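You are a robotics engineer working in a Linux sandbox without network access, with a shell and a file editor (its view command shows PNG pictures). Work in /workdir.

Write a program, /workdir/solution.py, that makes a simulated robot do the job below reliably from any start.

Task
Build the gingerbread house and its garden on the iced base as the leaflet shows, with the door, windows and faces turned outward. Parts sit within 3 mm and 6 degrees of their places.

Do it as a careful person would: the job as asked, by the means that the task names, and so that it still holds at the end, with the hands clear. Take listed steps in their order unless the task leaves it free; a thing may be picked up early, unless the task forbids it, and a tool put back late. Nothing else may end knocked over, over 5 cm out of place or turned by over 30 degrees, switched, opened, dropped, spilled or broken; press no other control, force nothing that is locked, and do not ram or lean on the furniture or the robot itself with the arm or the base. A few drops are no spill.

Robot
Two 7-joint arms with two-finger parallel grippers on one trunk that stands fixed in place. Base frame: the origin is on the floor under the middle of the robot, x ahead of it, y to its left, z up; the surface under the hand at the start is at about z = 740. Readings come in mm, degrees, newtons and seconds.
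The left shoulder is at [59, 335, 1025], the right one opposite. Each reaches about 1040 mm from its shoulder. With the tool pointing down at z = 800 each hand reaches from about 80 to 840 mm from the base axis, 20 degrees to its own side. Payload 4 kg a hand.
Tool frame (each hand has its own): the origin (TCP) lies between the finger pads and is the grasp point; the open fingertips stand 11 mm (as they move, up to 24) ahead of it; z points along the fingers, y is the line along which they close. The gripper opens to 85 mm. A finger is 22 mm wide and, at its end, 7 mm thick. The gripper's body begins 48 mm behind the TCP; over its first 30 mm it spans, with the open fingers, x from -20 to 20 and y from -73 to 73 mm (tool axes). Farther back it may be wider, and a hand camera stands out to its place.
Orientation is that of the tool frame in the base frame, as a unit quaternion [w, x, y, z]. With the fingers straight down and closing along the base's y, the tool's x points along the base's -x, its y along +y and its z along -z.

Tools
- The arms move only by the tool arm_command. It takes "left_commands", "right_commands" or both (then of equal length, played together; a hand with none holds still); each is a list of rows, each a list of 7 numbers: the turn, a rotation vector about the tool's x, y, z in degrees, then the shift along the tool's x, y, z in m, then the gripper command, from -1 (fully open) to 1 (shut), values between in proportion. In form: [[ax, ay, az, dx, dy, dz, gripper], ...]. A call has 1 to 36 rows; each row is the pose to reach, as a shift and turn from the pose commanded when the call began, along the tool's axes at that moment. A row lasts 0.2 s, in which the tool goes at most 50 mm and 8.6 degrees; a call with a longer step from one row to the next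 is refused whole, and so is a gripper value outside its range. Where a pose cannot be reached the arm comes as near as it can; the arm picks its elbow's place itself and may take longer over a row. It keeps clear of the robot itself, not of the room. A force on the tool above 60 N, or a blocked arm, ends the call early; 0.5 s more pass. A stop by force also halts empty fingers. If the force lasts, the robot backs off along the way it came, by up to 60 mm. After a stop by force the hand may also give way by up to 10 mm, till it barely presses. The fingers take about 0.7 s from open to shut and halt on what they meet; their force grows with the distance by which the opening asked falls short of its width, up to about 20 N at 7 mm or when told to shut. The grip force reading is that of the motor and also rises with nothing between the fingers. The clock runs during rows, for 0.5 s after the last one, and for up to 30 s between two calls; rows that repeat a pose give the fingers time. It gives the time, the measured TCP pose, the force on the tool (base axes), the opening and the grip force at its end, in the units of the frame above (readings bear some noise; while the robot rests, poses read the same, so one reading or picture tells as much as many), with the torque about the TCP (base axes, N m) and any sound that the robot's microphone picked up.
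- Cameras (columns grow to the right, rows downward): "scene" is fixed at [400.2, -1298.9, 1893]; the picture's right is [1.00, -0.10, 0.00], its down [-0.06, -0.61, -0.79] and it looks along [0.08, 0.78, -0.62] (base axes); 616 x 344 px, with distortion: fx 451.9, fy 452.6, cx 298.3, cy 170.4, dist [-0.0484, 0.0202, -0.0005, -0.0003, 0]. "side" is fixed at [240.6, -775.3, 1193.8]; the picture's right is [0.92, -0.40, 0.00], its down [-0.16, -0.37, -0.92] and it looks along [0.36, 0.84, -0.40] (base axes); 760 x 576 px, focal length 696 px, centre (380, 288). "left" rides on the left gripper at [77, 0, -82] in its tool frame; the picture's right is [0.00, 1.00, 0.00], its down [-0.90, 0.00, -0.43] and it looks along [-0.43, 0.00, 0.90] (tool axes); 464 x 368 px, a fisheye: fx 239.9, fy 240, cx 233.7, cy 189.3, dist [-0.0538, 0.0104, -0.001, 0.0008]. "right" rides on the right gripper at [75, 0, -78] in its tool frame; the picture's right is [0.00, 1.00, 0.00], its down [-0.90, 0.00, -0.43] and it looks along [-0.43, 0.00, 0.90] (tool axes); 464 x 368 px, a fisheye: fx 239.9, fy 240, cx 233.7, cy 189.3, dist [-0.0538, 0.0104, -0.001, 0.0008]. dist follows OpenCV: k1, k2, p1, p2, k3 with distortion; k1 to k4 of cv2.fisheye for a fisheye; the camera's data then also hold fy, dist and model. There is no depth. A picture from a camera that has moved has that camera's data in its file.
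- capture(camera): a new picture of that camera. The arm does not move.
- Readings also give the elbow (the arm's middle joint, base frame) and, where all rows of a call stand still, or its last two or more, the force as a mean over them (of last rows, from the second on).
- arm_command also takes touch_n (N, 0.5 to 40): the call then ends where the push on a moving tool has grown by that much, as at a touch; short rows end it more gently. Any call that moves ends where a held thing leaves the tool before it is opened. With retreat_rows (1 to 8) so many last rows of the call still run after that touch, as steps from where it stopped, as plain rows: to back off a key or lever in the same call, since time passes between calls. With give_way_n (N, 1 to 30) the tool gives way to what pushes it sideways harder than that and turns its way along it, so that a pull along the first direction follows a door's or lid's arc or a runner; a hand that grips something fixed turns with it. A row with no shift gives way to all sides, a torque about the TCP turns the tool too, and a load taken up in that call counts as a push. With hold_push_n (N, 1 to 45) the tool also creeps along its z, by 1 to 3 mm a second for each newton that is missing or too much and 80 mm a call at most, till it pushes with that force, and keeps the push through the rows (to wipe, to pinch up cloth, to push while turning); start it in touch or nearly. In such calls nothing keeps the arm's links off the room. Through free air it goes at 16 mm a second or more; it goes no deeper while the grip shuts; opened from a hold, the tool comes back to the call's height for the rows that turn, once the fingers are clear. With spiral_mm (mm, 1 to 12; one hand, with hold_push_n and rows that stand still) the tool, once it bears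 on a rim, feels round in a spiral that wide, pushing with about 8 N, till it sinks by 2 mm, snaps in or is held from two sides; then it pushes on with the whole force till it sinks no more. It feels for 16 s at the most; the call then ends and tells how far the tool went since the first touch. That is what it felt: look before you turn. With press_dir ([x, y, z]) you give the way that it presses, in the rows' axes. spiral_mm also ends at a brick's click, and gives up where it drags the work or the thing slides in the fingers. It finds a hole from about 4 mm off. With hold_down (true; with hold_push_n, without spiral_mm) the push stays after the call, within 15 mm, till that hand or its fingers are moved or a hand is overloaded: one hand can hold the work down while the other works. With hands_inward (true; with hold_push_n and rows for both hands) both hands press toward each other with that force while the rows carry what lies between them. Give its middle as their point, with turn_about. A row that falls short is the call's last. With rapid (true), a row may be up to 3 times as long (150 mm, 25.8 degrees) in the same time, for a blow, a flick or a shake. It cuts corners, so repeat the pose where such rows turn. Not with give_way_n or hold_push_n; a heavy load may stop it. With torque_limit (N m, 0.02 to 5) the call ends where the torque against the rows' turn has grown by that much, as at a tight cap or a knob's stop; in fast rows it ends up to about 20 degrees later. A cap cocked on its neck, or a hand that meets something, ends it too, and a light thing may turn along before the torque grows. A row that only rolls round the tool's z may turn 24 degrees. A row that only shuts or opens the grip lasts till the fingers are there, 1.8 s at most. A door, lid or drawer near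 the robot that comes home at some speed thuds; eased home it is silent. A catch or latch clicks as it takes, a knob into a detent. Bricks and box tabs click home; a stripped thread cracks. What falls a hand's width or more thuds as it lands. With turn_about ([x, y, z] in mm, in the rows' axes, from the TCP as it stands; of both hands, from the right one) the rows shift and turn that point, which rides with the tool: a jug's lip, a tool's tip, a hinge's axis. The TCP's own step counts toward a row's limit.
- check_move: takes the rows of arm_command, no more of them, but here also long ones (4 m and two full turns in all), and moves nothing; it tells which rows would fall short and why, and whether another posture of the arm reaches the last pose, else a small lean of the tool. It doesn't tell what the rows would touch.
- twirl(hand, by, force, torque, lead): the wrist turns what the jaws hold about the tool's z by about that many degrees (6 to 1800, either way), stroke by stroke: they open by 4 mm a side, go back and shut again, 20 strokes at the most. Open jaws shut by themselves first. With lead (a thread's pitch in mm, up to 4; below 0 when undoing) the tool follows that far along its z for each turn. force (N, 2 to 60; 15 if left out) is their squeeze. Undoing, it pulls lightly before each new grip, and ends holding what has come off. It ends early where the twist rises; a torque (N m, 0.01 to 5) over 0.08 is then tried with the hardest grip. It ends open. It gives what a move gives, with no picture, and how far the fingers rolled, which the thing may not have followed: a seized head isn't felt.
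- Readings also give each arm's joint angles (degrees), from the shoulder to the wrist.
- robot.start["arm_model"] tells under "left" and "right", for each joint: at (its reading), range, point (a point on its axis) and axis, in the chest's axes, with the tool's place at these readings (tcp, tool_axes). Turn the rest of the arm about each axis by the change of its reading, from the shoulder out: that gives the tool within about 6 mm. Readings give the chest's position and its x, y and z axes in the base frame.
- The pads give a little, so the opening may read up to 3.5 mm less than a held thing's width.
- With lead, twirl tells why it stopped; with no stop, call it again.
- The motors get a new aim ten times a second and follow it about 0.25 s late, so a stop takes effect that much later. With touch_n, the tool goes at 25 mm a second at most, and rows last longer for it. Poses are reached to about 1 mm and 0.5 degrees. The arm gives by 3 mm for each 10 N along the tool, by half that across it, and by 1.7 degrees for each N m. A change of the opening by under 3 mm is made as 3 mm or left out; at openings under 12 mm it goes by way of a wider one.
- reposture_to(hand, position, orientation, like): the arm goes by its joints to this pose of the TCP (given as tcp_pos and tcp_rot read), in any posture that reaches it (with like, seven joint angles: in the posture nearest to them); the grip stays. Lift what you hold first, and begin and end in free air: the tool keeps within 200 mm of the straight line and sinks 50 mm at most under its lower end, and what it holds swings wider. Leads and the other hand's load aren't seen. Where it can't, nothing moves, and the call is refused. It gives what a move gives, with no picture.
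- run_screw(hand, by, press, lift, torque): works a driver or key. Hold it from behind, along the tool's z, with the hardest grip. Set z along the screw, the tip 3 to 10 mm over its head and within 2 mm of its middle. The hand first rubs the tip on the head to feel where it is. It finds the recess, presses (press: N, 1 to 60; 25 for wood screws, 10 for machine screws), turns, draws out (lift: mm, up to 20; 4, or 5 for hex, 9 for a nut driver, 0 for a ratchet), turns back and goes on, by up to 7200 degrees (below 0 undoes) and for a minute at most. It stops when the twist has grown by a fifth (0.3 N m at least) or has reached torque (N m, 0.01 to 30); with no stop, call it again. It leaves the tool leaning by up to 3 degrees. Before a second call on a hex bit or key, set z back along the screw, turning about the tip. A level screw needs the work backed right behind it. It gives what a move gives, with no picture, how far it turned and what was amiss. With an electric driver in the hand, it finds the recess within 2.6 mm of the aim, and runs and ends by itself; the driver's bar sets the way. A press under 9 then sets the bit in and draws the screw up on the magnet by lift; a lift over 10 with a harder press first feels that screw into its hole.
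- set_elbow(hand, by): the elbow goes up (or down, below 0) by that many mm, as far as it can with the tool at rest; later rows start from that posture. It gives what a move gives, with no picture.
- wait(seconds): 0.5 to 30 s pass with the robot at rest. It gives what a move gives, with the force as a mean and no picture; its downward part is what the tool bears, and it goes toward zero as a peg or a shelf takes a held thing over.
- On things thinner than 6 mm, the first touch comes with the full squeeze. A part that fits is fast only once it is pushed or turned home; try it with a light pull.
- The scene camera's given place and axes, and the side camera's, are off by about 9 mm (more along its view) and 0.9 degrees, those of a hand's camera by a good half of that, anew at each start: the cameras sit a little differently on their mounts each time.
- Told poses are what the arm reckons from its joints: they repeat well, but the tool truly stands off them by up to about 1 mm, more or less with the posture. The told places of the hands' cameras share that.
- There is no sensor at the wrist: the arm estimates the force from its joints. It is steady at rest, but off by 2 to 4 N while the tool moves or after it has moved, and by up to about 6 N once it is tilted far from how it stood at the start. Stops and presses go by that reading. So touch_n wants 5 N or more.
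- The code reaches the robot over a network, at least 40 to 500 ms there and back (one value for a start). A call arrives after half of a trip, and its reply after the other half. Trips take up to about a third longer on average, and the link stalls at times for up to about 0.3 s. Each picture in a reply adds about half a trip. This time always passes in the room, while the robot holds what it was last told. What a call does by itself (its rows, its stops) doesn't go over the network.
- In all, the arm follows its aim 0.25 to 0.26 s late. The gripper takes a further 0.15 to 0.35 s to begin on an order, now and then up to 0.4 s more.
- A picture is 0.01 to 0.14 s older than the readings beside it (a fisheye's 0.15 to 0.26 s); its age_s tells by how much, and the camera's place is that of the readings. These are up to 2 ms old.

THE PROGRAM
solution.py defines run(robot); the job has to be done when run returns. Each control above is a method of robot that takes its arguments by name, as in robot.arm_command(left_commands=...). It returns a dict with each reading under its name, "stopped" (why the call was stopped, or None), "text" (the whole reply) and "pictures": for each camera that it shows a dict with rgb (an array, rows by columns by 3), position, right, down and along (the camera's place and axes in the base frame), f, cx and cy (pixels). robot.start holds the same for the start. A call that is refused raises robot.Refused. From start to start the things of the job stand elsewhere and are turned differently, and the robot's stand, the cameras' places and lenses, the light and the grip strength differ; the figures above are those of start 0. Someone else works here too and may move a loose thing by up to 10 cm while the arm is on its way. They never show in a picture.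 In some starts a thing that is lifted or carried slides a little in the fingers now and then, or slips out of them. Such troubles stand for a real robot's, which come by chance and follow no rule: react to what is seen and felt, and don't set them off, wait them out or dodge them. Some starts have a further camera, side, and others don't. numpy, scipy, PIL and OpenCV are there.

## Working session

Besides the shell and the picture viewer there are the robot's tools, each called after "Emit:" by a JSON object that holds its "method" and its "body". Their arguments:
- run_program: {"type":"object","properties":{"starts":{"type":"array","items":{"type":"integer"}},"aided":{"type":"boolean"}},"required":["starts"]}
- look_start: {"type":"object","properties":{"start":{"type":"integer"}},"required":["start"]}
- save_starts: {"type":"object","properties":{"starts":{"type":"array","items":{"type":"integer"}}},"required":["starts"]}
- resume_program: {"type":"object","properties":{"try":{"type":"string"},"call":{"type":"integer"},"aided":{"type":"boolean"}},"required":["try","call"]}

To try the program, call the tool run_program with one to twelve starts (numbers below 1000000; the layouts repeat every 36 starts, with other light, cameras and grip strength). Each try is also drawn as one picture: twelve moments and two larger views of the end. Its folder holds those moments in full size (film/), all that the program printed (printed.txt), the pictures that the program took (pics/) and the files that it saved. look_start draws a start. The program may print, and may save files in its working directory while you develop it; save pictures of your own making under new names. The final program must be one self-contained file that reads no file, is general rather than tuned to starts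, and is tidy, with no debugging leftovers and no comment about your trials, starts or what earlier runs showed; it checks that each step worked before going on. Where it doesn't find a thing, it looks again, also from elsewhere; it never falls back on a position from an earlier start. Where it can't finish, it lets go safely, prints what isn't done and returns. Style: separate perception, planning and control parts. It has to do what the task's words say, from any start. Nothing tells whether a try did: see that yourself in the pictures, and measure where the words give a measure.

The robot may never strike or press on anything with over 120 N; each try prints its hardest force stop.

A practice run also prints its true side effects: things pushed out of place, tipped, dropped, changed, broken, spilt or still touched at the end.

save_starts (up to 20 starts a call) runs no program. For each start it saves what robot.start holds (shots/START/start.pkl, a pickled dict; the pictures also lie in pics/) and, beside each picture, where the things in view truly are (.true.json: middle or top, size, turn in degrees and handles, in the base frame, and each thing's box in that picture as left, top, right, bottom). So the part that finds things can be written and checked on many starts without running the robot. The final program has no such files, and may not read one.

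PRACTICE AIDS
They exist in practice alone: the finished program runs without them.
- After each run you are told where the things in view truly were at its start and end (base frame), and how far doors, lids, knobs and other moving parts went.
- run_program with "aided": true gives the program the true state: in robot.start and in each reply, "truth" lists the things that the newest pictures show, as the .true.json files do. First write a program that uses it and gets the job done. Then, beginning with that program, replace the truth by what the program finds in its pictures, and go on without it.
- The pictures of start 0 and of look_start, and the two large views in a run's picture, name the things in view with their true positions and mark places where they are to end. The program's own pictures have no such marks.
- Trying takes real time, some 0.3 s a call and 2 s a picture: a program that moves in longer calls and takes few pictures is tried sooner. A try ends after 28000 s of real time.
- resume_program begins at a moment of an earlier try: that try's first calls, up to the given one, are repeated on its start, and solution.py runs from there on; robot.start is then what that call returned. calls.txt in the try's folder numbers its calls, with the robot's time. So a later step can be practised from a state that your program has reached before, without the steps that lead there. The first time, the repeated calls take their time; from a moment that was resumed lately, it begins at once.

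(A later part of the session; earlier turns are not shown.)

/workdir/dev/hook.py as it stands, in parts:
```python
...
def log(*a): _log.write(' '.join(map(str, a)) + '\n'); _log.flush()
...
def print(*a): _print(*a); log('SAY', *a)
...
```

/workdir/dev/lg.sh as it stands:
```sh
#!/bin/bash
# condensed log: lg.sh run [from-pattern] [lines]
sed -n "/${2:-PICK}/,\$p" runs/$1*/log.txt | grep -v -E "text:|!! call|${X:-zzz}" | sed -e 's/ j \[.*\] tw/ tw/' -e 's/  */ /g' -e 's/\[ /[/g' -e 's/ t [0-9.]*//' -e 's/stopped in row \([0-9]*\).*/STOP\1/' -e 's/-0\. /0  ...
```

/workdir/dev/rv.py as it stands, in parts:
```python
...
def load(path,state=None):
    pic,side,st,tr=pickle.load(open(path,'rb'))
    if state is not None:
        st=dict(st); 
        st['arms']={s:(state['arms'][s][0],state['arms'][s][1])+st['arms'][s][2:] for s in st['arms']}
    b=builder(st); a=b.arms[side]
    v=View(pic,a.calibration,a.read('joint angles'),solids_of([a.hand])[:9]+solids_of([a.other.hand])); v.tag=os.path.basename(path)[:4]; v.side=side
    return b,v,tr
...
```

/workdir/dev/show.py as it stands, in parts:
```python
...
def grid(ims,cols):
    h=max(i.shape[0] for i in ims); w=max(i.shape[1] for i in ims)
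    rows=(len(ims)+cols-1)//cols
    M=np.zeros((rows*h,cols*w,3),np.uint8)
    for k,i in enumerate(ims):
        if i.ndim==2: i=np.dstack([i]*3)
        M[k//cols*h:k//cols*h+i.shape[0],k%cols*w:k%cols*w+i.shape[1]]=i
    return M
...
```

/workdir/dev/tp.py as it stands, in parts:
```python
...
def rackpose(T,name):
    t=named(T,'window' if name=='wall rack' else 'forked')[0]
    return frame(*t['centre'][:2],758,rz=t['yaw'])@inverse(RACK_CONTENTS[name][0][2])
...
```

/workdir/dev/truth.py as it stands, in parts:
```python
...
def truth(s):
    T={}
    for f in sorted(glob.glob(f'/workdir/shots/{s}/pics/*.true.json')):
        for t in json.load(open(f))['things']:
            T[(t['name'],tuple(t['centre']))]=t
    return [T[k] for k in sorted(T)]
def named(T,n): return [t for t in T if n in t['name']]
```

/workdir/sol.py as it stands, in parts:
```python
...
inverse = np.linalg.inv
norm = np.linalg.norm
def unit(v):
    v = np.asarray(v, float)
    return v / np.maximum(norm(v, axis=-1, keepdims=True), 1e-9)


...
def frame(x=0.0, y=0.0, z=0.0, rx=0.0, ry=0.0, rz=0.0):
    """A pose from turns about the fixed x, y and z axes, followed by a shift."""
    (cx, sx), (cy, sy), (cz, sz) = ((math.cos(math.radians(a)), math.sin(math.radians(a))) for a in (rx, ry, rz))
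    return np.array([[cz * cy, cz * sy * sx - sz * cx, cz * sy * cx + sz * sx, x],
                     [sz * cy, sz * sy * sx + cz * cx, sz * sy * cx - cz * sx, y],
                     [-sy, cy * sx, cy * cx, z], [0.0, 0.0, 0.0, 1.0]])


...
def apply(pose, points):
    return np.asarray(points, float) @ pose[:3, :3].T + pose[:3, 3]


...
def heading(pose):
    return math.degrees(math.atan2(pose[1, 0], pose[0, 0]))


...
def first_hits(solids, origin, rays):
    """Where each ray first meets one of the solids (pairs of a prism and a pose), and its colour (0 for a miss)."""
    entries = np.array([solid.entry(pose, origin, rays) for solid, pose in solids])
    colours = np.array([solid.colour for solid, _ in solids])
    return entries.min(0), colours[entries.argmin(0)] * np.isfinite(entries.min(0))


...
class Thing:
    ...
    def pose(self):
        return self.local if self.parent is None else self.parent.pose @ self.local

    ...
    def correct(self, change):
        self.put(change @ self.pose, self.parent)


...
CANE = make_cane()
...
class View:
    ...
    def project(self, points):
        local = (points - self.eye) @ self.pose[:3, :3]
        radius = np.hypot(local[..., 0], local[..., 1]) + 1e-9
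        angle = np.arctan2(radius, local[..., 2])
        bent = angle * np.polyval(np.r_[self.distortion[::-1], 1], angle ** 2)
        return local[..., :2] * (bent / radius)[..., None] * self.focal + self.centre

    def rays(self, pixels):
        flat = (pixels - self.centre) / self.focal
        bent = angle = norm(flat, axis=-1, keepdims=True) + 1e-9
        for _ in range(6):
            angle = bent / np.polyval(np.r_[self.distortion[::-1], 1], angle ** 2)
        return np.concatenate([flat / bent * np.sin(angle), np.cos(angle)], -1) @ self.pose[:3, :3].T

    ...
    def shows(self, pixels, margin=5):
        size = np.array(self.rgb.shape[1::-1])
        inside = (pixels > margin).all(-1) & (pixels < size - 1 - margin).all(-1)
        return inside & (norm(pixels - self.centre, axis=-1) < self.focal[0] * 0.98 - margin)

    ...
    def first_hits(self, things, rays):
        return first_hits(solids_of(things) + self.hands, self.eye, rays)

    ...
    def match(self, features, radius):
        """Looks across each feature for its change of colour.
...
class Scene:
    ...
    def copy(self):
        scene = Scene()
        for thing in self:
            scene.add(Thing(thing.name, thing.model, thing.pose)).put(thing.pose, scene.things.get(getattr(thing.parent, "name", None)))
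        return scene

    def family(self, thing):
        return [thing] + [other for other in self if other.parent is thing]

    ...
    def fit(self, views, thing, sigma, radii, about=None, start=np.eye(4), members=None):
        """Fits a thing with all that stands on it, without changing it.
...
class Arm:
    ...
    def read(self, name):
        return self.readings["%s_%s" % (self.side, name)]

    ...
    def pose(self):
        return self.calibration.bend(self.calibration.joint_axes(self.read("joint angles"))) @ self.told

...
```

```bash
cd /workdir && python -m dev.crop rear_cane 60 044_start4:225 044_start4:240 044_start4:257 044_start4:291 044_start4:306 044_start4:322 044_start4:341 044_start4:361; python - <<'E'
import sys; sys.path.insert(0,'/workdir')
from dev.tp import *
o=[]
for s in range(36):
    try: T=truth(s)
    except Exception as e: continue
    R=rackpose(T,'garden rack')
    for t in named(T,'cane'):
        o.append(np.r_[apply(inverse(R),t['centre']),t['tilt'],(t['yaw']-heading(R)+180)%360-180])
o=np.array(o); print(len(o)); 
for m in (o[:,1]<0,o[:,1]>0): print(o[m].mean(0),o[m].std(0))
print(CANE.bounds, CANE.middle, apply(frame(72.8,-20,ry=6.5),CANE.middle))
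E
```

```text
72
[ 84.57 -19.96  26.     4.     0.  ] [0.57 0.68 0.   0.   0.  ]
[84.37 19.98 26.    4.    0.  ] [0.39 0.59 0.   0.   0.  ]
[[ -3.7   -3.79 -12.  ]
 [ 25.03   3.79  63.03]] [10.67  0.   25.52] [ 86.29 -20.    24.15]Traceback (most recent call last):
  File "<frozen runpy>", line 203, in _run_module_as_main
  File "<frozen runpy>", line 88, in _run_code
  File "/workdir/dev/crop.py", line 12, in <module>
    cv2.putText(im,a,(3,20),0,.6,(255,255,0),2); ims.append(im)
    ~~~~~~~~~~~^^^^^^^^^^^^^^^^^^^^^^^^^^^^^^^^
cv2.error: OpenCV(4.12.0) :-1: error: (-5:Bad argument) in function 'putText'
> Overload resolution failed:
>  - Layout of the output array img is incompatible with cv::Mat
>  - Expected Ptr<cv::UMat> for argument 'img'
```

View /workdir/v/a.png

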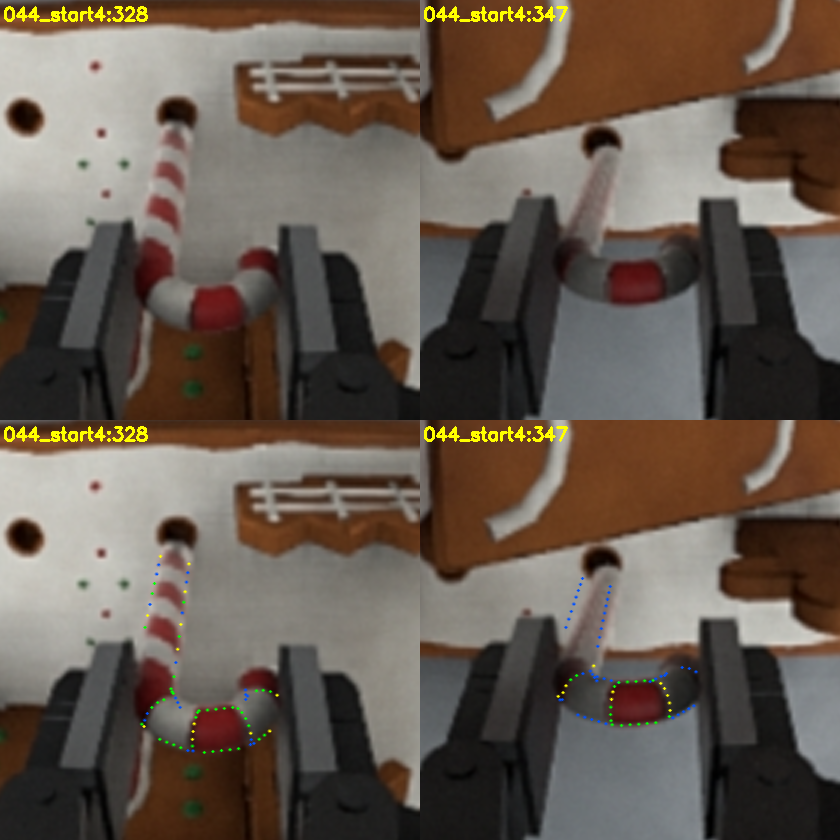

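```bash
cd /workdir && cat > dev/t41.py <<'E'
from dev.rv import *
import sys
# list good views of canes in the rack
res=[]
for d in sorted(glob.glob('runs/03[5-9]*')+glob.glob('runs/04*')):
    for p in sorted(glob.glob(d+'/v*.pkl')):
        try: b,v,tr=load(p)
        except Exception as e: continue
        if not b.filled: continue
        for n in ('front cane','rear cane'):
            t=b.scene[n]
            if t.parent is not b.scene['garden rack']: continue
            c=apply(t.pose,t.model.middle); uv=v.project(apply(t.pose,t.model.cloud))
            if not v.shows(uv,20).all(): continue
            vis=(v.first_hits([x for x in b.scene if x is not t],apply(t.pose,t.model.cloud)-v.eye)[0]>0.99).mean()
            e=apply(inverse(t.pose),v.eye)-t.model.middle
            res.append((abs(unit(e)[1])*vis/norm(e)*200,d[5:],p[-7:-4],n,e.round(),round(vis,2)))
res.sort(key=lambda r:-r[0])
for r in res[:16]: print(r)
E
python -m dev.t41
```

```text
(np.float64(0.6132823659532511), '037_start57', '289', 'rear cane', array([ -64., -154.,  138.]), np.float64(0.93))
(np.float64(0.5890027693018554), '037_start57', '289', 'front cane', array([ -64., -114.,  138.]), np.float64(0.93))
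(np.float64(0.5841518445975316), '037_start57', '321', 'front cane', array([  4.,  99., 145.]), np.float64(0.91))
(np.float64(0.5703133130910195), '037_start57', '309', 'front cane', array([  3.,  99., 145.]), np.float64(0.89))
(np.float64(0.5702461226626124), '037_start57', '302', 'front cane', array([  3.,  99., 145.]), np.float64(0.89))
(np.float64(0.5514933583231153), '037_start57', '285', 'front cane', array([  64., -108.,  144.]), np.float64(0.93))
(np.float64(0.5269917030099726), '037_start57', '285', 'rear cane', array([  64., -148.,  144.]), np.float64(0.83))
(np.float64(0.5035700183516144), '035_start57', '250', 'rear cane', array([ 13., -88., 157.]), np.float64(0.93))
(np.float64(0.4339614277952293), '037_start57', '321', 'rear cane', array([  3.,  57., 146.]), np.float64(0.93))
(np.float64(0.4143634050760156), '037_start57', '302', 'rear cane', array([  3.,  57., 146.]), np.float64(0.89))
(np.float64(0.40408244463533943), '037_start57', '309', 'rear cane', array([  3.,  57., 146.]), np.float64(0.87))
(np.float64(0.38273499620135076), '036_start57', '360', 'front cane', array([  6., 104., 199.]), np.float64(0.93))
(np.float64(0.3827293875424713), '036_start57', '345', 'front cane', array([  6., 103., 199.]), np.float64(0.93))
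(np.float64(0.381572660822472), '036_start57', '330', 'front cane', array([  5., 103., 199.]), np.float64(0.93))
(np.float64(0.3803361519073272), '036_start57', '315', 'front cane', array([  4., 102., 199.]), np.float64(0.93))
(np.float64(0.3728390136716163), '036_start57', '300', 'front cane', array([  4., 100., 200.]), np.float64(0.93))
```

```bash
cd /workdir && A="037_start57:289 037_start57:321 037_start57:285 044_start4:322"; F=1 python -m dev.crop front_cane 48 $A && cp v/a.png v/b.png && python -m dev.crop front_cane 48 $A && python -c "
import cv2,numpy as np
a=cv2.imread('v/a.png');b=cv2.imread('v/b.png');cv2.imwrite('v/a.png',np.vstack([a,b]))"
```

```text
(no output)
```

View /workdir/v/a.png

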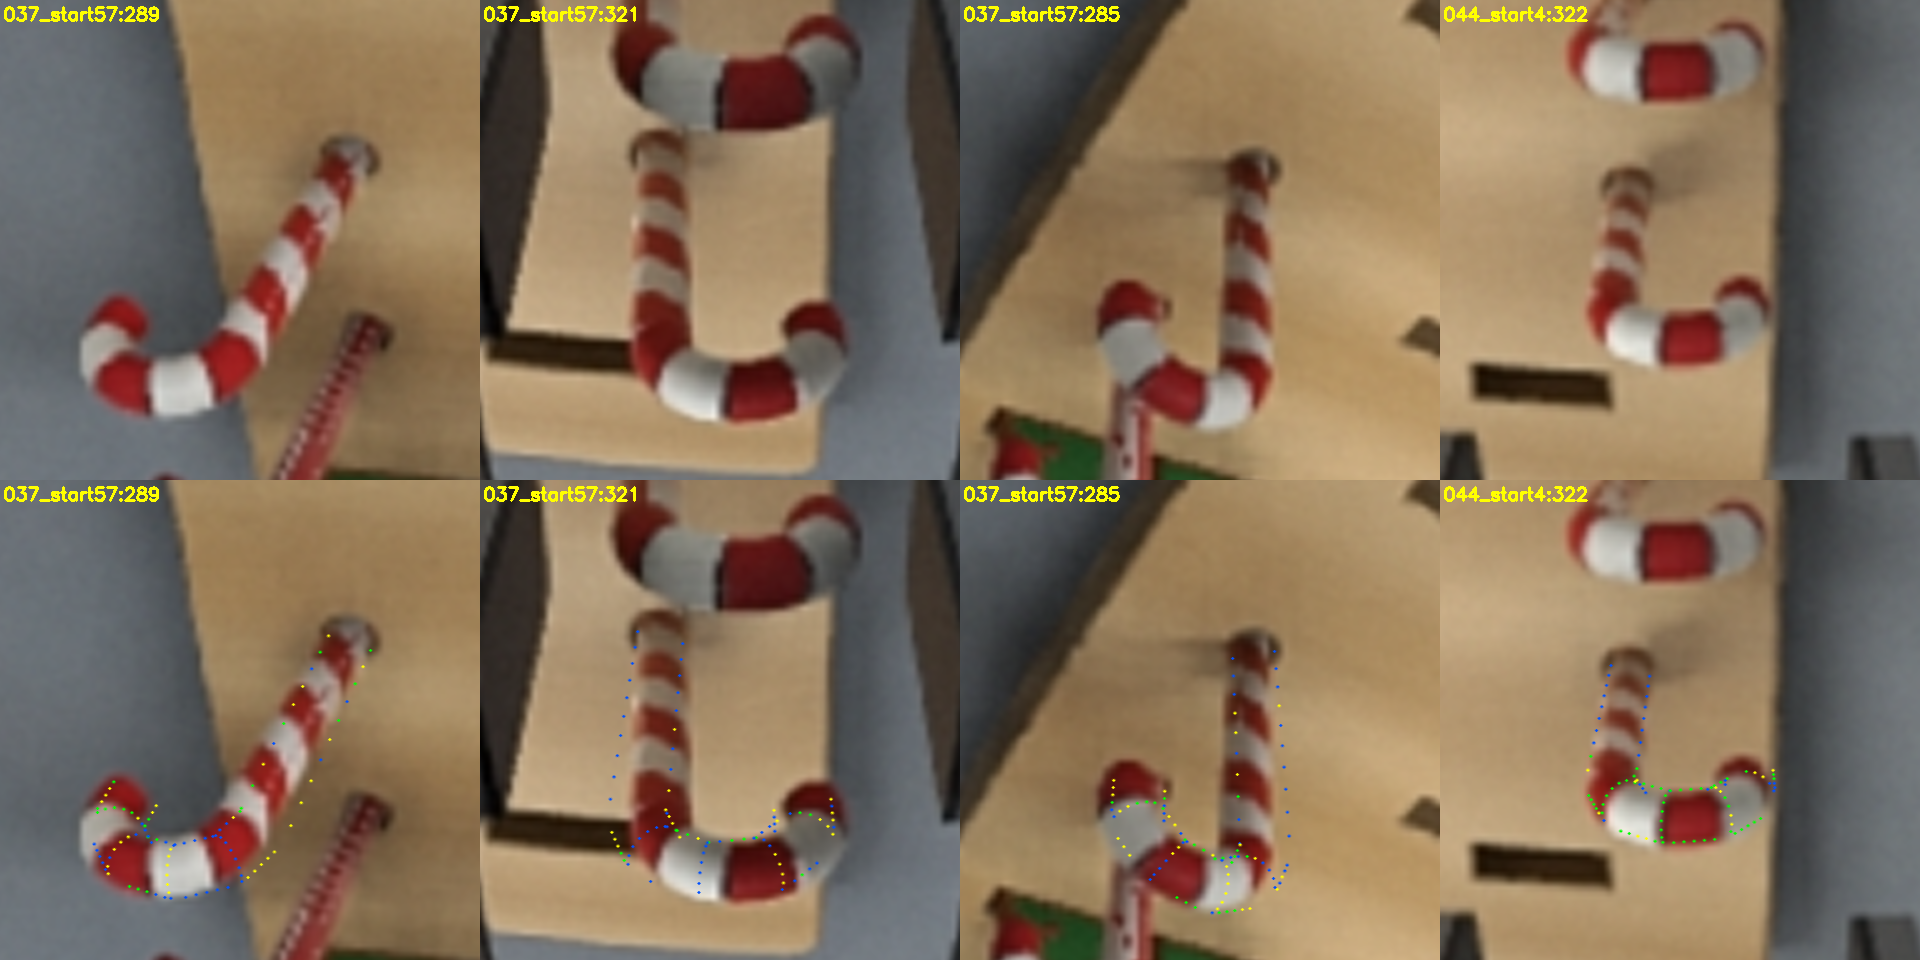

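```bash
cd /workdir && cat > dev/t42.py <<'E'
from dev.rv import *
import sys
for r in ('044_start4','038_start57','037_start57','039_start19'):
  last=None
  for p in sorted(glob.glob('runs/%s/v*.pkl'%r)):
    pic,side,st,tr=pickle.load(open(p,'rb'))
    t=[(x['centre'],x['yaw'],x['tilt'],x['foot_top_z']) for x in (tr or []) if 'cane' in x['name']]
    if len(t)==2 and t!=last: print(r,p[-8:-4],st['readings']['time_s'],t); last=t
E
python -m dev.t42 | cut -c1-200; cat runs/044_start4/printed.txt; grep -n -i "cane" start0/pics/*.true.json shots/0/pics/*scene*.true.json 2>/dev/null | head -3 | cut -c1-200
```

```text
044_start4 v003 2.9 [([719.0, -313.0, 784.0], -75.0, 4, [744.0, 823.0]), ([757.0, -303.0, 784.0], -75.0, 4, [744.0, 823.0])]
044_start4 v248 562.1 [([719.0, -313.0, 784.0], -75.0, 5, [744.0, 823.0]), ([757.0, -303.0, 784.0], -75.0, 5, [744.0, 823.0])]
044_start4 v312 702.4 [([719.0, -314.0, 783.0], -75.0, 7, [743.0, 823.0]), ([757.0, -303.0, 784.0], -75.0, 5, [744.0, 823.0])]
044_start4 v328 741.4 [([560.0, 102.0, 808.0], 6.0, 2, [770.0, 847.0]), ([757.0, -303.0, 784.0], -75.0, 6, [744.0, 823.0])]
044_start4 v335 753.2 [([587.0, 79.0, 760.0], 45.0, 90, [756.0, 764.0]), ([757.0, -303.0, 784.0], -75.0, 6, [744.0, 823.0])]
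044_start4 v347 780.5 [([587.0, 79.0, 760.0], 45.0, 90, [756.0, 764.0]), ([497.0, 94.0, 807.0], -174.0, 4, [767.0, 846.0])]
044_start4 v354 794.2 [([587.0, 79.0, 760.0], 45.0, 90, [756.0, 764.0]), ([484.0, 89.0, 792.0], -176.0, 14, [751.0, 833.0])]
038_start57 v285 615.5 [([720.0, -368.0, 783.0], -87.0, 7, [743.0, 823.0]), ([760.0, -366.0, 783.0], -87.0, 6, [743.0, 823.0])]
038_start57 v291 629.4 [([440.0, -89.0, 806.0], -174.0, 2, [767.0, 845.0]), ([760.0, -366.0, 783.0], -87.0, 7, [743.0, 823.0])]
038_start57 v294 633.8 [([439.0, -89.0, 784.0], -175.0, 1, [745.0, 823.0]), ([760.0, -366.0, 783.0], -87.0, 7, [743.0, 823.0])]
038_start57 v298 641.4 [([438.0, -89.0, 782.0], -175.0, 5, [742.0, 821.0]), ([760.0, -366.0, 783.0], -87.0, 7, [743.0, 823.0])]
037_start57 v285 614.1 [([720.0, -368.0, 783.0], -87.0, 7, [743.0, 823.0]), ([760.0, -366.0, 783.0], -87.0, 6, [743.0, 823.0])]
037_start57 v302 651.0 [([720.0, -368.0, 783.0], -87.0, 7, [743.0, 823.0]), ([761.0, -365.0, 784.0], -88.0, 6, [744.0, 823.0])]
037_start57 v309 661.7 [([720.0, -368.0, 783.0], -87.0, 7, [743.0, 823.0]), ([761.0, -365.0, 784.0], -89.0, 6, [744.0, 823.0])]
037_start57 v321 681.0 [([720.0, -368.0, 783.0], -87.0, 7, [743.0, 823.0]), ([761.0, -366.0, 783.0], -90.0, 7, [743.0, 823.0])]
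039_start19 v005 13.1 [([711.0, -372.0, 784.0], -93.0, 4, [744.0, 823.0]), ([751.0, -374.0, 784.0], -93.0, 4, [744.0, 823.0])]
Setback: the peppermint stick slipped out of the hand.
Setback: the left arm was stopped: stopped in row 12 (left hand): the held thing left the tool; the commanded pose is now the measured one.
The left cane could not be confirmed in its place.
The right cane could not be confirmed in its place.
shots/0/pics/000_scene.true.json:1:{"time_s": 0.0, "things": [{"name": "iced gingerbread base", "centre": [510.0, 38.0, 755.0], "size": [300.0, 220.0, 16.0], "yaw": 178.0, "tilt": 4, "foot_top_z": [74
```

```bash
cd /workdir && cat > dev/t43.py <<'E'
import re,glob,numpy as np
for d in sorted(glob.glob('runs/03[3-9]*')+glob.glob('runs/04*')):
    try: L=open(d+'/log.txt').read().split('\n')
    except: continue
    name=None; mv=[]; gf=None
    for l in L:
        if l.startswith('PUT'): name=l[4:].split(' call')[0]; mv=[]
        m=re.match(r'\s+move (\d+) (\w+) \[(.*?)\] err \[(.*?)\] F \[(.*?)\] w (\S+) (\S+)',l)
        if m and name:
            e=np.array(m[4].split(),float); F=np.array(m[5].split(','),float); z=float(m[3].split()[2])
            mv.append('%s z%.0f e%5.1f F%4.1f g%s%s'%(m[1],z,e[2],F[2],m[7],'*' if 'stopped' in l else ''))
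        if l.strip().startswith('grip') and name:
            print(d[5:8]+d[14:],name[:12].ljust(12),' | '.join(mv[-2:]), len(mv)); name=None
E
python dev/t43.py
```

```text
03555 door gable   51 z877 e  0.4 F-0.9 g3.2 | 52 z862 e -2.3 F 4.2 g3.4 12
03555 window gable 68 z886 e  1.0 F-0.1 g3.2 | 69 z871 e -0.4 F 1.0 g2.6 3
03557 door gable   36 z886 e  1.7 F 0.5 g3.3 | 37 z871 e  0.0 F 2.8 g3.6 3
03557 window gable 52 z886 e -0.5 F 1.0 g3.7 | 53 z871 e -0.7 F 0.1 g3.2 3
03557 left wall    68 z914 e  0.2 F 2.0 g2.5 | 69 z831 e  0.4 F 4.3 g2.7 3
03557 right wall   92 z914 e -0.8 F-0.1 g1.9 | 93 z831 e -0.3 F 1.4 g1.5 3
03557 left roof    109 z886 e -0.1 F 0.5 g4.6 | 110 z873 e -0.0 F 0.9 g4.7 3
03557 right roof   131 z890 e -0.2 F-0.2 g4.0 | 132 z877 e -1.1 F 3.3 g3.4 7
03557 gingerbread  150 z840 e  0.0 F 1.6 g1.7 | 151 z825 e  0.0 F 1.4 g2.0 3
03557 snowman      167 z830 e -0.0 F 1.0 g2.2 | 168 z815 e  0.2 F 2.2 g2.0 3
03557 forked tree  187 z841 e  0.1 F 2.1 g3.5 | 188 z826 e  0.2 F 0.4 g3.8 3
03557 peppermint s 222 z925 e  0.4 F 1.0 g3.2 | 223 z912 e -0.3 F 1.8 g2.9 3
03557 right fence  242 z807 e  0.1 F 0.3 g2.2 | 243 z792 e  0.1 F 2.0 g1.5 3
03557 left fence   271 z804 e  0.6 F 3.9 g2.0 | 272 z789 e -0.6 F 5.7 g2.1 9
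03558 door gable   59 z880 e  0.3 F-0.1 g4.3 | 60 z865 e -0.0 F 0.0 g4.5 15
03558 window gable 80 z887 e -0.4 F-1.2 g2.4 | 81 z872 e -0.1 F 0.4 g1.4 3
03558 right wall   97 z914 e  0.7 F-0.8 g3.4 | 98 z831 e -0.1 F 1.1 g2.7 3
03558 left wall    114 z914 e -0.2 F 0.4 g4.3 | 115 z831 e  0.0 F 1.6 g4.5 3
03558 right roof   130 z885 e  0.1 F-0.4 g6.3 | 131 z872 e -0.1 F-2.3 g5.7 3
03857 left cane    292 z837 e  0.1 F 2.3 g5.6 | 293 z822 e -0.5 F 2.4 g5.8 3
03857 pointed tree 321 z907 e -0.0 F 1.8 g2.7 | 322 z828 e -0.1 F 1.9 g2.7 3
03919 free spot    71 z797 e -1.3 F-0.8 g2.6 | 72 z774 e  0.3 F-0.8 g2.6 3
03922 free spot    52 z804 e -0.1 F-1.7 g1.4 | 53 z781 e  0.2 F-0.7 g0.8 3
03922 door gable   68 z886 e  0.1 F-0.8 g2.6 | 69 z871 e  0.0 F 0.3 g2.0 3
03922 window gable 85 z886 e  0.1 F-1.5 g3.8 | 86 z871 e -0.1 F 0.1 g4.0 3
03922 right wall   100 z913 e  0.6 F-1.2 g2.5 | 101 z830 e -0.5 F 0.6 g2.6 3
03922 left wall    121 z913 e -0.3 F 0.1 g2.5 | 122 z830 e  0.2 F 0.5 g2.6 3
03922 right roof   137 z885 e  0.5 F-0.8 g4.3 | 138 z872 e -0.1 F-1.4 g5.1 3
0395 free spot    38 z792 e -0.2 F-0.6 g2.1 | 39 z769 e  0.3 F-0.5 g2.2 3
0444 free spot    73 z806 e  0.0 F 1.8 g0.0 | 74 z766 e  0.0 F 2.9 g0.0 19
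0444 free spot    86 z794 e  0.0 F 1.9 g6.3 | 87 z771 e -0.2 F 2.9 g6.5 4
0444 door gable   130 z886 e  0.1 F 1.4 g1.8 | 131 z871 e -0.2 F 3.8 g1.9 3
0444 window gable 154 z886 e  0.6 F 0.6 g1.6 | 155 z871 e  0.3 F 0.9 g2.0 3
0444 right wall   172 z913 e -0.6 F 1.7 g1.7 | 173 z830 e -0.1 F 1.6 g1.6 3
0444 left wall    188 z913 e  0.7 F 2.1 g2.5 | 189 z830 e -0.6 F 2.7 g2.9 3
0444 right roof   202 z882 e  0.9 F 0.3 g4.3 | 203 z869 e  0.1 F 1.3 g3.8 3
0444 left roof    218 z887 e -0.7 F-1.7 g4.4 | 219 z874 e -0.4 F 0.2 g3.7 3
0444 gingerbread  232 z840 e  0.6 F 2.3 g2.1 | 233 z825 e -0.9 F 4.6 g2.4 3
0444 snowman      249 z830 e -0.5 F 0.2 g1.4 | 250 z815 e -0.7 F 1.6 g2.2 3
0444 forked tree  267 z841 e  0.8 F-0.4 g1.8 | 268 z826 e  0.1 F 1.6 g1.7 3
0444 peppermint s 282 z926 e  0.4 F 2.1 g6.4 | 283 z913 e  0.9 F 1.7 g6.1 3
0444 right fence  298 z807 e  0.2 F 0.4 g1.6 | 299 z792 e -0.4 F 1.5 g1.7 3
0444 left fence   313 z806 e  0.0 F 3.1 g2.8 | 314 z791 e -0.2 F 3.0 g2.4 3
0444 left cane    330 z830 e -3.1 F 3.9 g4.5 | 331 z833 e  0.0 F 2.0 g4.9 4
0444 right cane   349 z825 e -3.5 F 1.8 g5.1* | 350 z828 e -1.0 F 1.2 g5.2 4
0444 pointed tree 371 z907 e -0.1 F 1.7 g2.1 | 372 z828 e -0.0 F-0.2 g1.3 3
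```

```bash
cd /workdir && X="fit " W=135 dev/lg.sh 035_start57 "PUT left fence" 24; echo; X="fit " W=135 dev/lg.sh 035_start55 "PUT door gable" 32; grep -h -B3 "stopped in row" runs/03[3-9]*/log.txt runs/04*/log.txt | grep -c "force on the tool"
```

```text
PUT left fence call 258
 move 259 right [378.14 -108.31 814.53] err [-0.26 -1.17 0.31 -0.01 -0.08 0.02] F [0.5, -0.4, 1.5] w 6.7 2.5 tw 56 
 look v260 right
 slid [0 0 0.] true ad fence [0.37 -1.16 0.85] dyaw 0.4 tilt 0
 move 261 right [378.14 -108.31 807.53] err [0.5 -0.58 0.71 0 -0.2 0.02] F [1.2, -1.2, 2.7] w 6.7 2.2 tw 56 
 move 262 right [378.27 -108.28 792.61] err [0.66 -0.22 -0.51 -0.01 -0.02 0.02] F [-1.0, -0.3, 4.8] w 6.7 2.2 tw 58 
 look v263 right
 slid [0 0 6.] true ad fence [-3.76 -0.92 -1.06] dyaw 0.4 tilt 9
 move 264 right [378.9 -108. 808.56] err [0.2 -0.2 0.64 0 -0.02 0.01] F [1.6, -0.2, 1.5] w 6.7 2.2 tw 56 
 look v265 right
 slid [-4. 0 -4.] true ad fence [0.13 -0.13 3.14] dyaw 0.4 tilt 10
 move 266 right [382.12 -107.92 805.53] err [0.18 -0.19 0.1 -0.01 -0.19 0.02] F [-0.3, 0.0, 0.2] w 6.7 2.4 tw 56 
 move 267 right [382.24 -107.89 790.59] err [0.71 -0.4 -1.03 -0.01 -0.02 0.02] F [-1.1, -1.1, 3.9] w 6.7 2.8 tw 58 
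 look v268 right
 slid [0 0 6.] true ad fence [-1.83 -1.3 1.43] dyaw 0.4 tilt 15
 move 269 right [382.91 -107.42 806.55] err [0.31 -0.29 -0.17 0 -0.02 0.01] F [0.6, -1.8, 1.6] w 6.7 2.3 tw 56 
 look v270 right
 slid [-3. 0 -4.] true ad fence [0.96 -0.6 5.34] dyaw 0.4 tilt 15
 move 271 right [386.9 -107.45 803.53] err [-0.09 -0.13 0.6 -0.01 -0.08 0.02] F [1.6, -2.7, 3.9] w 6.7 2.0 tw 56 
 move 272 right [386.94 -107.43 788.55] err [0.07 0.02 -0.58 -0.01 -0.05 0.02] F [1.3, -0.1, 5.7] w 6.7 2.1 tw 57 
 look v273 right
 slid [0 0 4.] true ad fence [1.07 -1.27 4.93] dyaw 0.4 tilt 17
 grip 274 right 15 14.8 0.0
 move 275 right [387.18 -107.63 838.33] err [-0.17 0.25 0.31 0.13 0.11 -0.01] F [-1.3, -1.6, 2.2] w 14.8 0.1 tw 53 

PUT door gable call 33
 move 34 left [415.63 23.37 893.79] err [0.53 0.02 0 -0.19 -0.1 -0.13] F [-0.5, 1.0, 0.9] w 6.8 3.7 tw -74 
 look v035 left
 slid [-5.5 0 0 ] true or gable [1.31 0.72 0.21] dyaw -0.4 tilt 0
 move 36 left [420.91 24.91 886.79] err [-0.27 0.33 0.4 -0.18 -0.1 -0.13] F [-0.5, 0.0, -0.4] w 6.8 2.9 tw -74 
 move 37 left [420.99 25.33 871.78] err [0.31 0.53 -9.41 -0.13 -0.07 -0.09] F [-0.7, 0.4, 0.2] w 6.8 3.1 tw -74 STOP6
 look v038 left
 slid [0 0 4.] true or gable [-0.06 0.66 -0.2 ] dyaw -0.4 tilt 1
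 move 39 left [421.44 24.92 889.78] err [-0.22 0.04 0.19 -0.13 0.1 0 ] F [-0.8, 0.4, 0.2] w 6.8 3.4 tw -73 
 look v040 left
 slid [0 0 0.] true or gable [0.07 0.84 -0.59] dyaw -0.4 tilt 1
 move 41 left [420.91 24.91 882.79] err [0.18 -0.16 -0.3 0.35 0.21 -0.13] F [-0.7, 0.4, 0.3] w 6.8 3.1 tw -74 
 move 42 left [420.7 24.15 867.81] err [0 -0.2 -10.18 0.36 0.16 -0.09] F [-0.8, 0.2, -0.4] w 6.8 3.3 tw -75 STOP5
 look v043 left
 slid [0 0 4.] true or gable [-1.64 0 -1.97] dyaw -0.4 tilt 2
 move 44 left [420.64 24.31 885.81] err [-0.1 -0.03 -0.08 -0.11 -0.02 0 ] F [-0.6, -0.5, -1.1] w 6.8 2.8 tw -74 
 look v045 left
 slid [1. 0 0.] true or gable [-2.24 1.04 -1.88] dyaw -0.4 tilt 2
 move 46 left [421.68 25.13 878.79] err [-0.34 -0.4 -0.1 -0.31 0 0.45] F [-0.4, -0.6, -0.5] w 6.8 3.5 tw -73 
 move 47 left [421.52 25.66 863.79] err [-0.74 0.48 -12.1 -0.11 0.02 0.32] F [0.1, -0.2, 0.1] w 6.8 3.0 tw -73 STOP4
 look v048 left
 slid [0 0 2.] true or gable [-1.96 -0.31 -2.89] dyaw 0.2 tilt 3
 move 49 left [420.94 25.02 883.79] err [1.05 -0.43 -0.3 -0.11 -0.02 0 ] F [-0.5, 0.4, -0.2] w 6.8 4.0 tw -73 
 look v050 left
 slid [0.5 0 0 ] true or gable [-3.22 0.33 -3.09] dyaw 0.2 tilt 3
 move 51 left [417.74 23.98 876.79] err [0.59 -0.58 0.4 -0.19 -0.1 -0.13] F [-1.0, 0.6, -0.9] w 6.8 3.2 tw -74 
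 move 52 left [417.81 24.37 861.78] err [1.83 -0.44 -2.31 -0.16 0.16 -0.2 ] F [1.4, 0.5, 4.2] w 6.8 3.4 tw -75 
 look v053 left
 slid [0 0 0.] true or gable [-2.85 0.6 -2.07] dyaw -0.5 tilt 0
 grip 54 left 15 14.8 0.1
 move 55 left [417.68 25.05 911.99] err [0.07 0.28 0.3 -0.02 0.11 -0.01] F [-0.8, 0.9, -0.7] w 14.8 0.1 tw -73 
 move 56 left [415.57 74.99 907.92] err [0.37 -0.41 0.39 0.04 0.3 -0.2 ] F [0.4, -1.7, 0.3] w 85.2 0.1 tw -91 
48
```

```bash
cd /workdir && cat > dev/t44.py <<'E'
from dev.rv import *
from scipy.optimize import minimize
import sys
V=[]
for tag in (285,289,321):
    b,v,tr=load('runs/037_start57/v%03d.pkl'%tag); rack=b.scene['garden rack']
    f=b.scene.fit([v],rack,(6,6,1,.3,.3,1.5),(10,5,3,2),members=[t for t in b.scene.family(rack) if t.model is not CANE]); rack.correct(f.change); print(f.step,f.hits,f.count)
    t=b.scene['front cane']; uv=v.project(apply(t.pose,t.model.cloud)); lo=uv.min(0).astype(int)-8; hi=uv.max(0).astype(int)+8
    px=np.stack(np.meshgrid(np.arange(lo[0],hi[0]),np.arange(lo[1],hi[1])),-1).astype(float)
    rgb=v.rgb[lo[1]:hi[1],lo[0]:hi[0]]
    red=np.clip(((rgb[...,0]-rgb[...,1])-1.5*np.abs(rgb[...,1]-rgb[...,2]))/(rgb[...,0]+10)/0.55,0,1)
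    V.append((v,rack.pose.copy(),px,rgb,red))
def seg(o,d,a,b):
    ab=b-a; w=o-a; B=d@ab; C=ab@ab; D=d@w; E=ab@w
    s=np.clip((E-B*D)/(C-B*B),0,1); p=a+s[...,None]*ab-o; t=(p*d).sum(-1)
    return norm(p-d*t[...,None],axis=-1),t
def render(v,R,px,q):
    x,y,lean,roll,yaw,zc,Rr,r,step=q
    P=R@frame(x,y,0,rx=roll,ry=lean,rz=yaw); o=apply(inverse(P),v.eye); d=v.rays(px)@P[:3,:3]
    path=np.array([(0,0,0)]+[(Rr+Rr*math.cos(math.radians(180-k*step)),0,zc+Rr*math.sin(math.radians(180-k*step))) for k in range(6)])
    ds,ts=map(np.array,zip(*[seg(o,d,a,b) for a,b in zip(path,path[1:])]))
    pix=ts/240; cov=np.clip((r-ds)/pix/1.8+.5,0,1); depth=ts-np.sqrt(np.maximum(r*r-ds*ds,0))+(ds>r)*(ds-r)*30
    w=np.exp(-(depth-depth.min(0))/0.08); w/=w.sum(0)
    c=cov.max(0); return c*(w[1]+w[3]+w[5]),c*w[0],c
def cost(q):
    e=0
    for v,R,px,rgb,red in V:
        rr,st,c=render(v,R,px,q); near=cv2.dilate(np.float32(c>.5),np.ones((7,7)))
        e+=(near*((1-st)*(rr-red)**2+st*(red-.55)**2*0.45)).sum()
    return e
q=np.array([72.8,-20,6.5,0,0,49,11,3.9,40.])
for it in range(2):
    r=minimize(cost,q,method='Powell',options=dict(xtol=1e-2,ftol=1e-4,direc=np.diag([.5,.5,.5,.5,1,.5,.3,.1,1]))); q=r.x; print(q,r.fun)
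ims=[]
for v,R,px,rgb,red in V:
    rr,st,c=render(v,R,px,q); im=up(rgb.astype(np.uint8),6)
    for m,col in ((c,(0,255,255)),(rr,(0,255,0))):
        M=cv2.resize(np.float32(m),None,fx=6,fy=6,interpolation=cv2.INTER_CUBIC)>.5
        cs,_=cv2.findContours(np.uint8(M),cv2.RETR_LIST,cv2.CHAIN_APPROX_NONE); cv2.drawContours(im,cs,-1,col,1)
    o=np.zeros((560,560,3),np.uint8); o[:min(560,im.shape[0]),:min(560,im.shape[1])]=im[:560,:560]; ims.append(o)
sv('a',grid(ims,3))
E
time python -m dev.t44
```

```text
[-1.1   3.24 -2.22 -0.21  0.26  0.34] 129 179
[ 0.16  0.83 -0.43 -0.05  0.14 -0.02] 165 191
[ 0.03 -0.51 -0.7  -0.18 -0.12  0.01] 70 131
[ 72.89 -20.73   5.9    0.     0.36  49.35  10.62   3.27  39.36] 300.45264171667105
[ 72.89 -20.73   5.9    0.     0.36  49.35  10.62   3.27  39.36] 300.4312714507115
real	0m24.760s
user	0m24.201s
sys	0m0.286s
```

View /workdir/v/a.png

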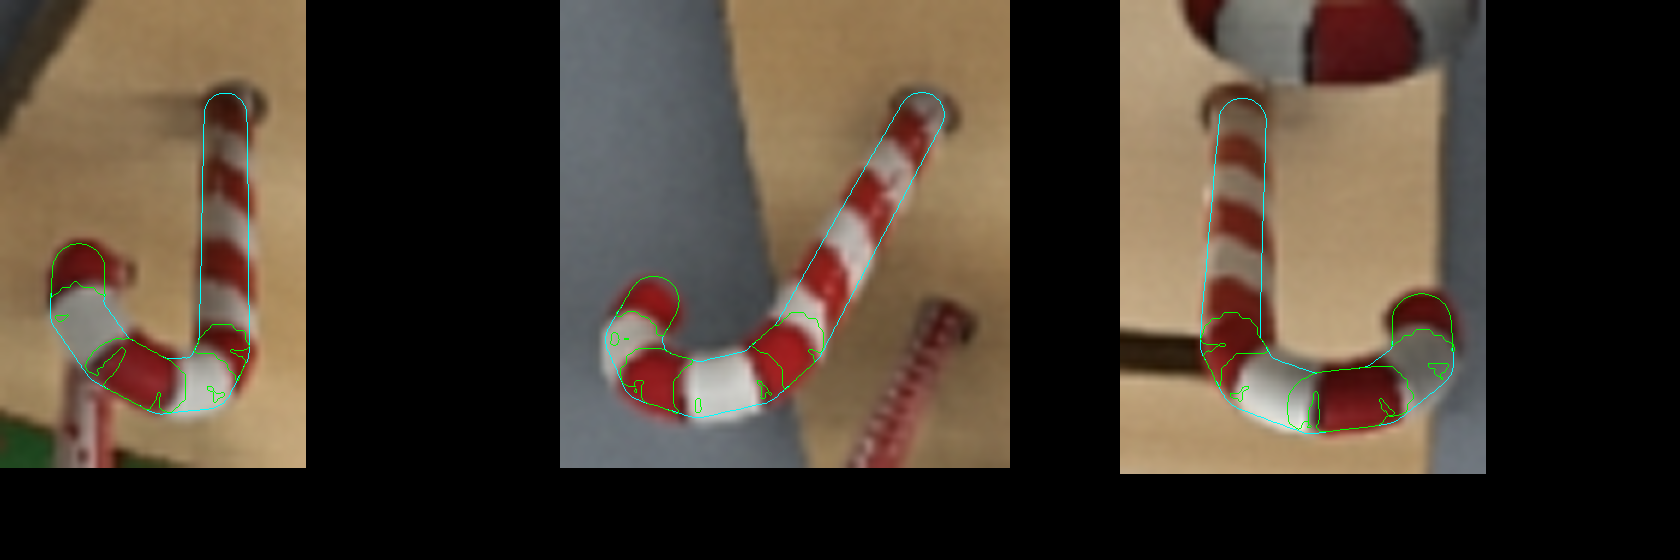

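```bash
cd /workdir && A="044_start4:328 044_start4:347 038_start57:291 038_start57:294"; LAB=1 python -m dev.crop held 60 $A && cp v/a.png v/b.png && python -m dev.crop held 60 $A && python -c "
import cv2,numpy as np
a=cv2.imread('v/a.png');b=cv2.imread('v/b.png');cv2.imwrite('v/a.png',np.vstack([a,b]))"
```

```text
(no output)
```

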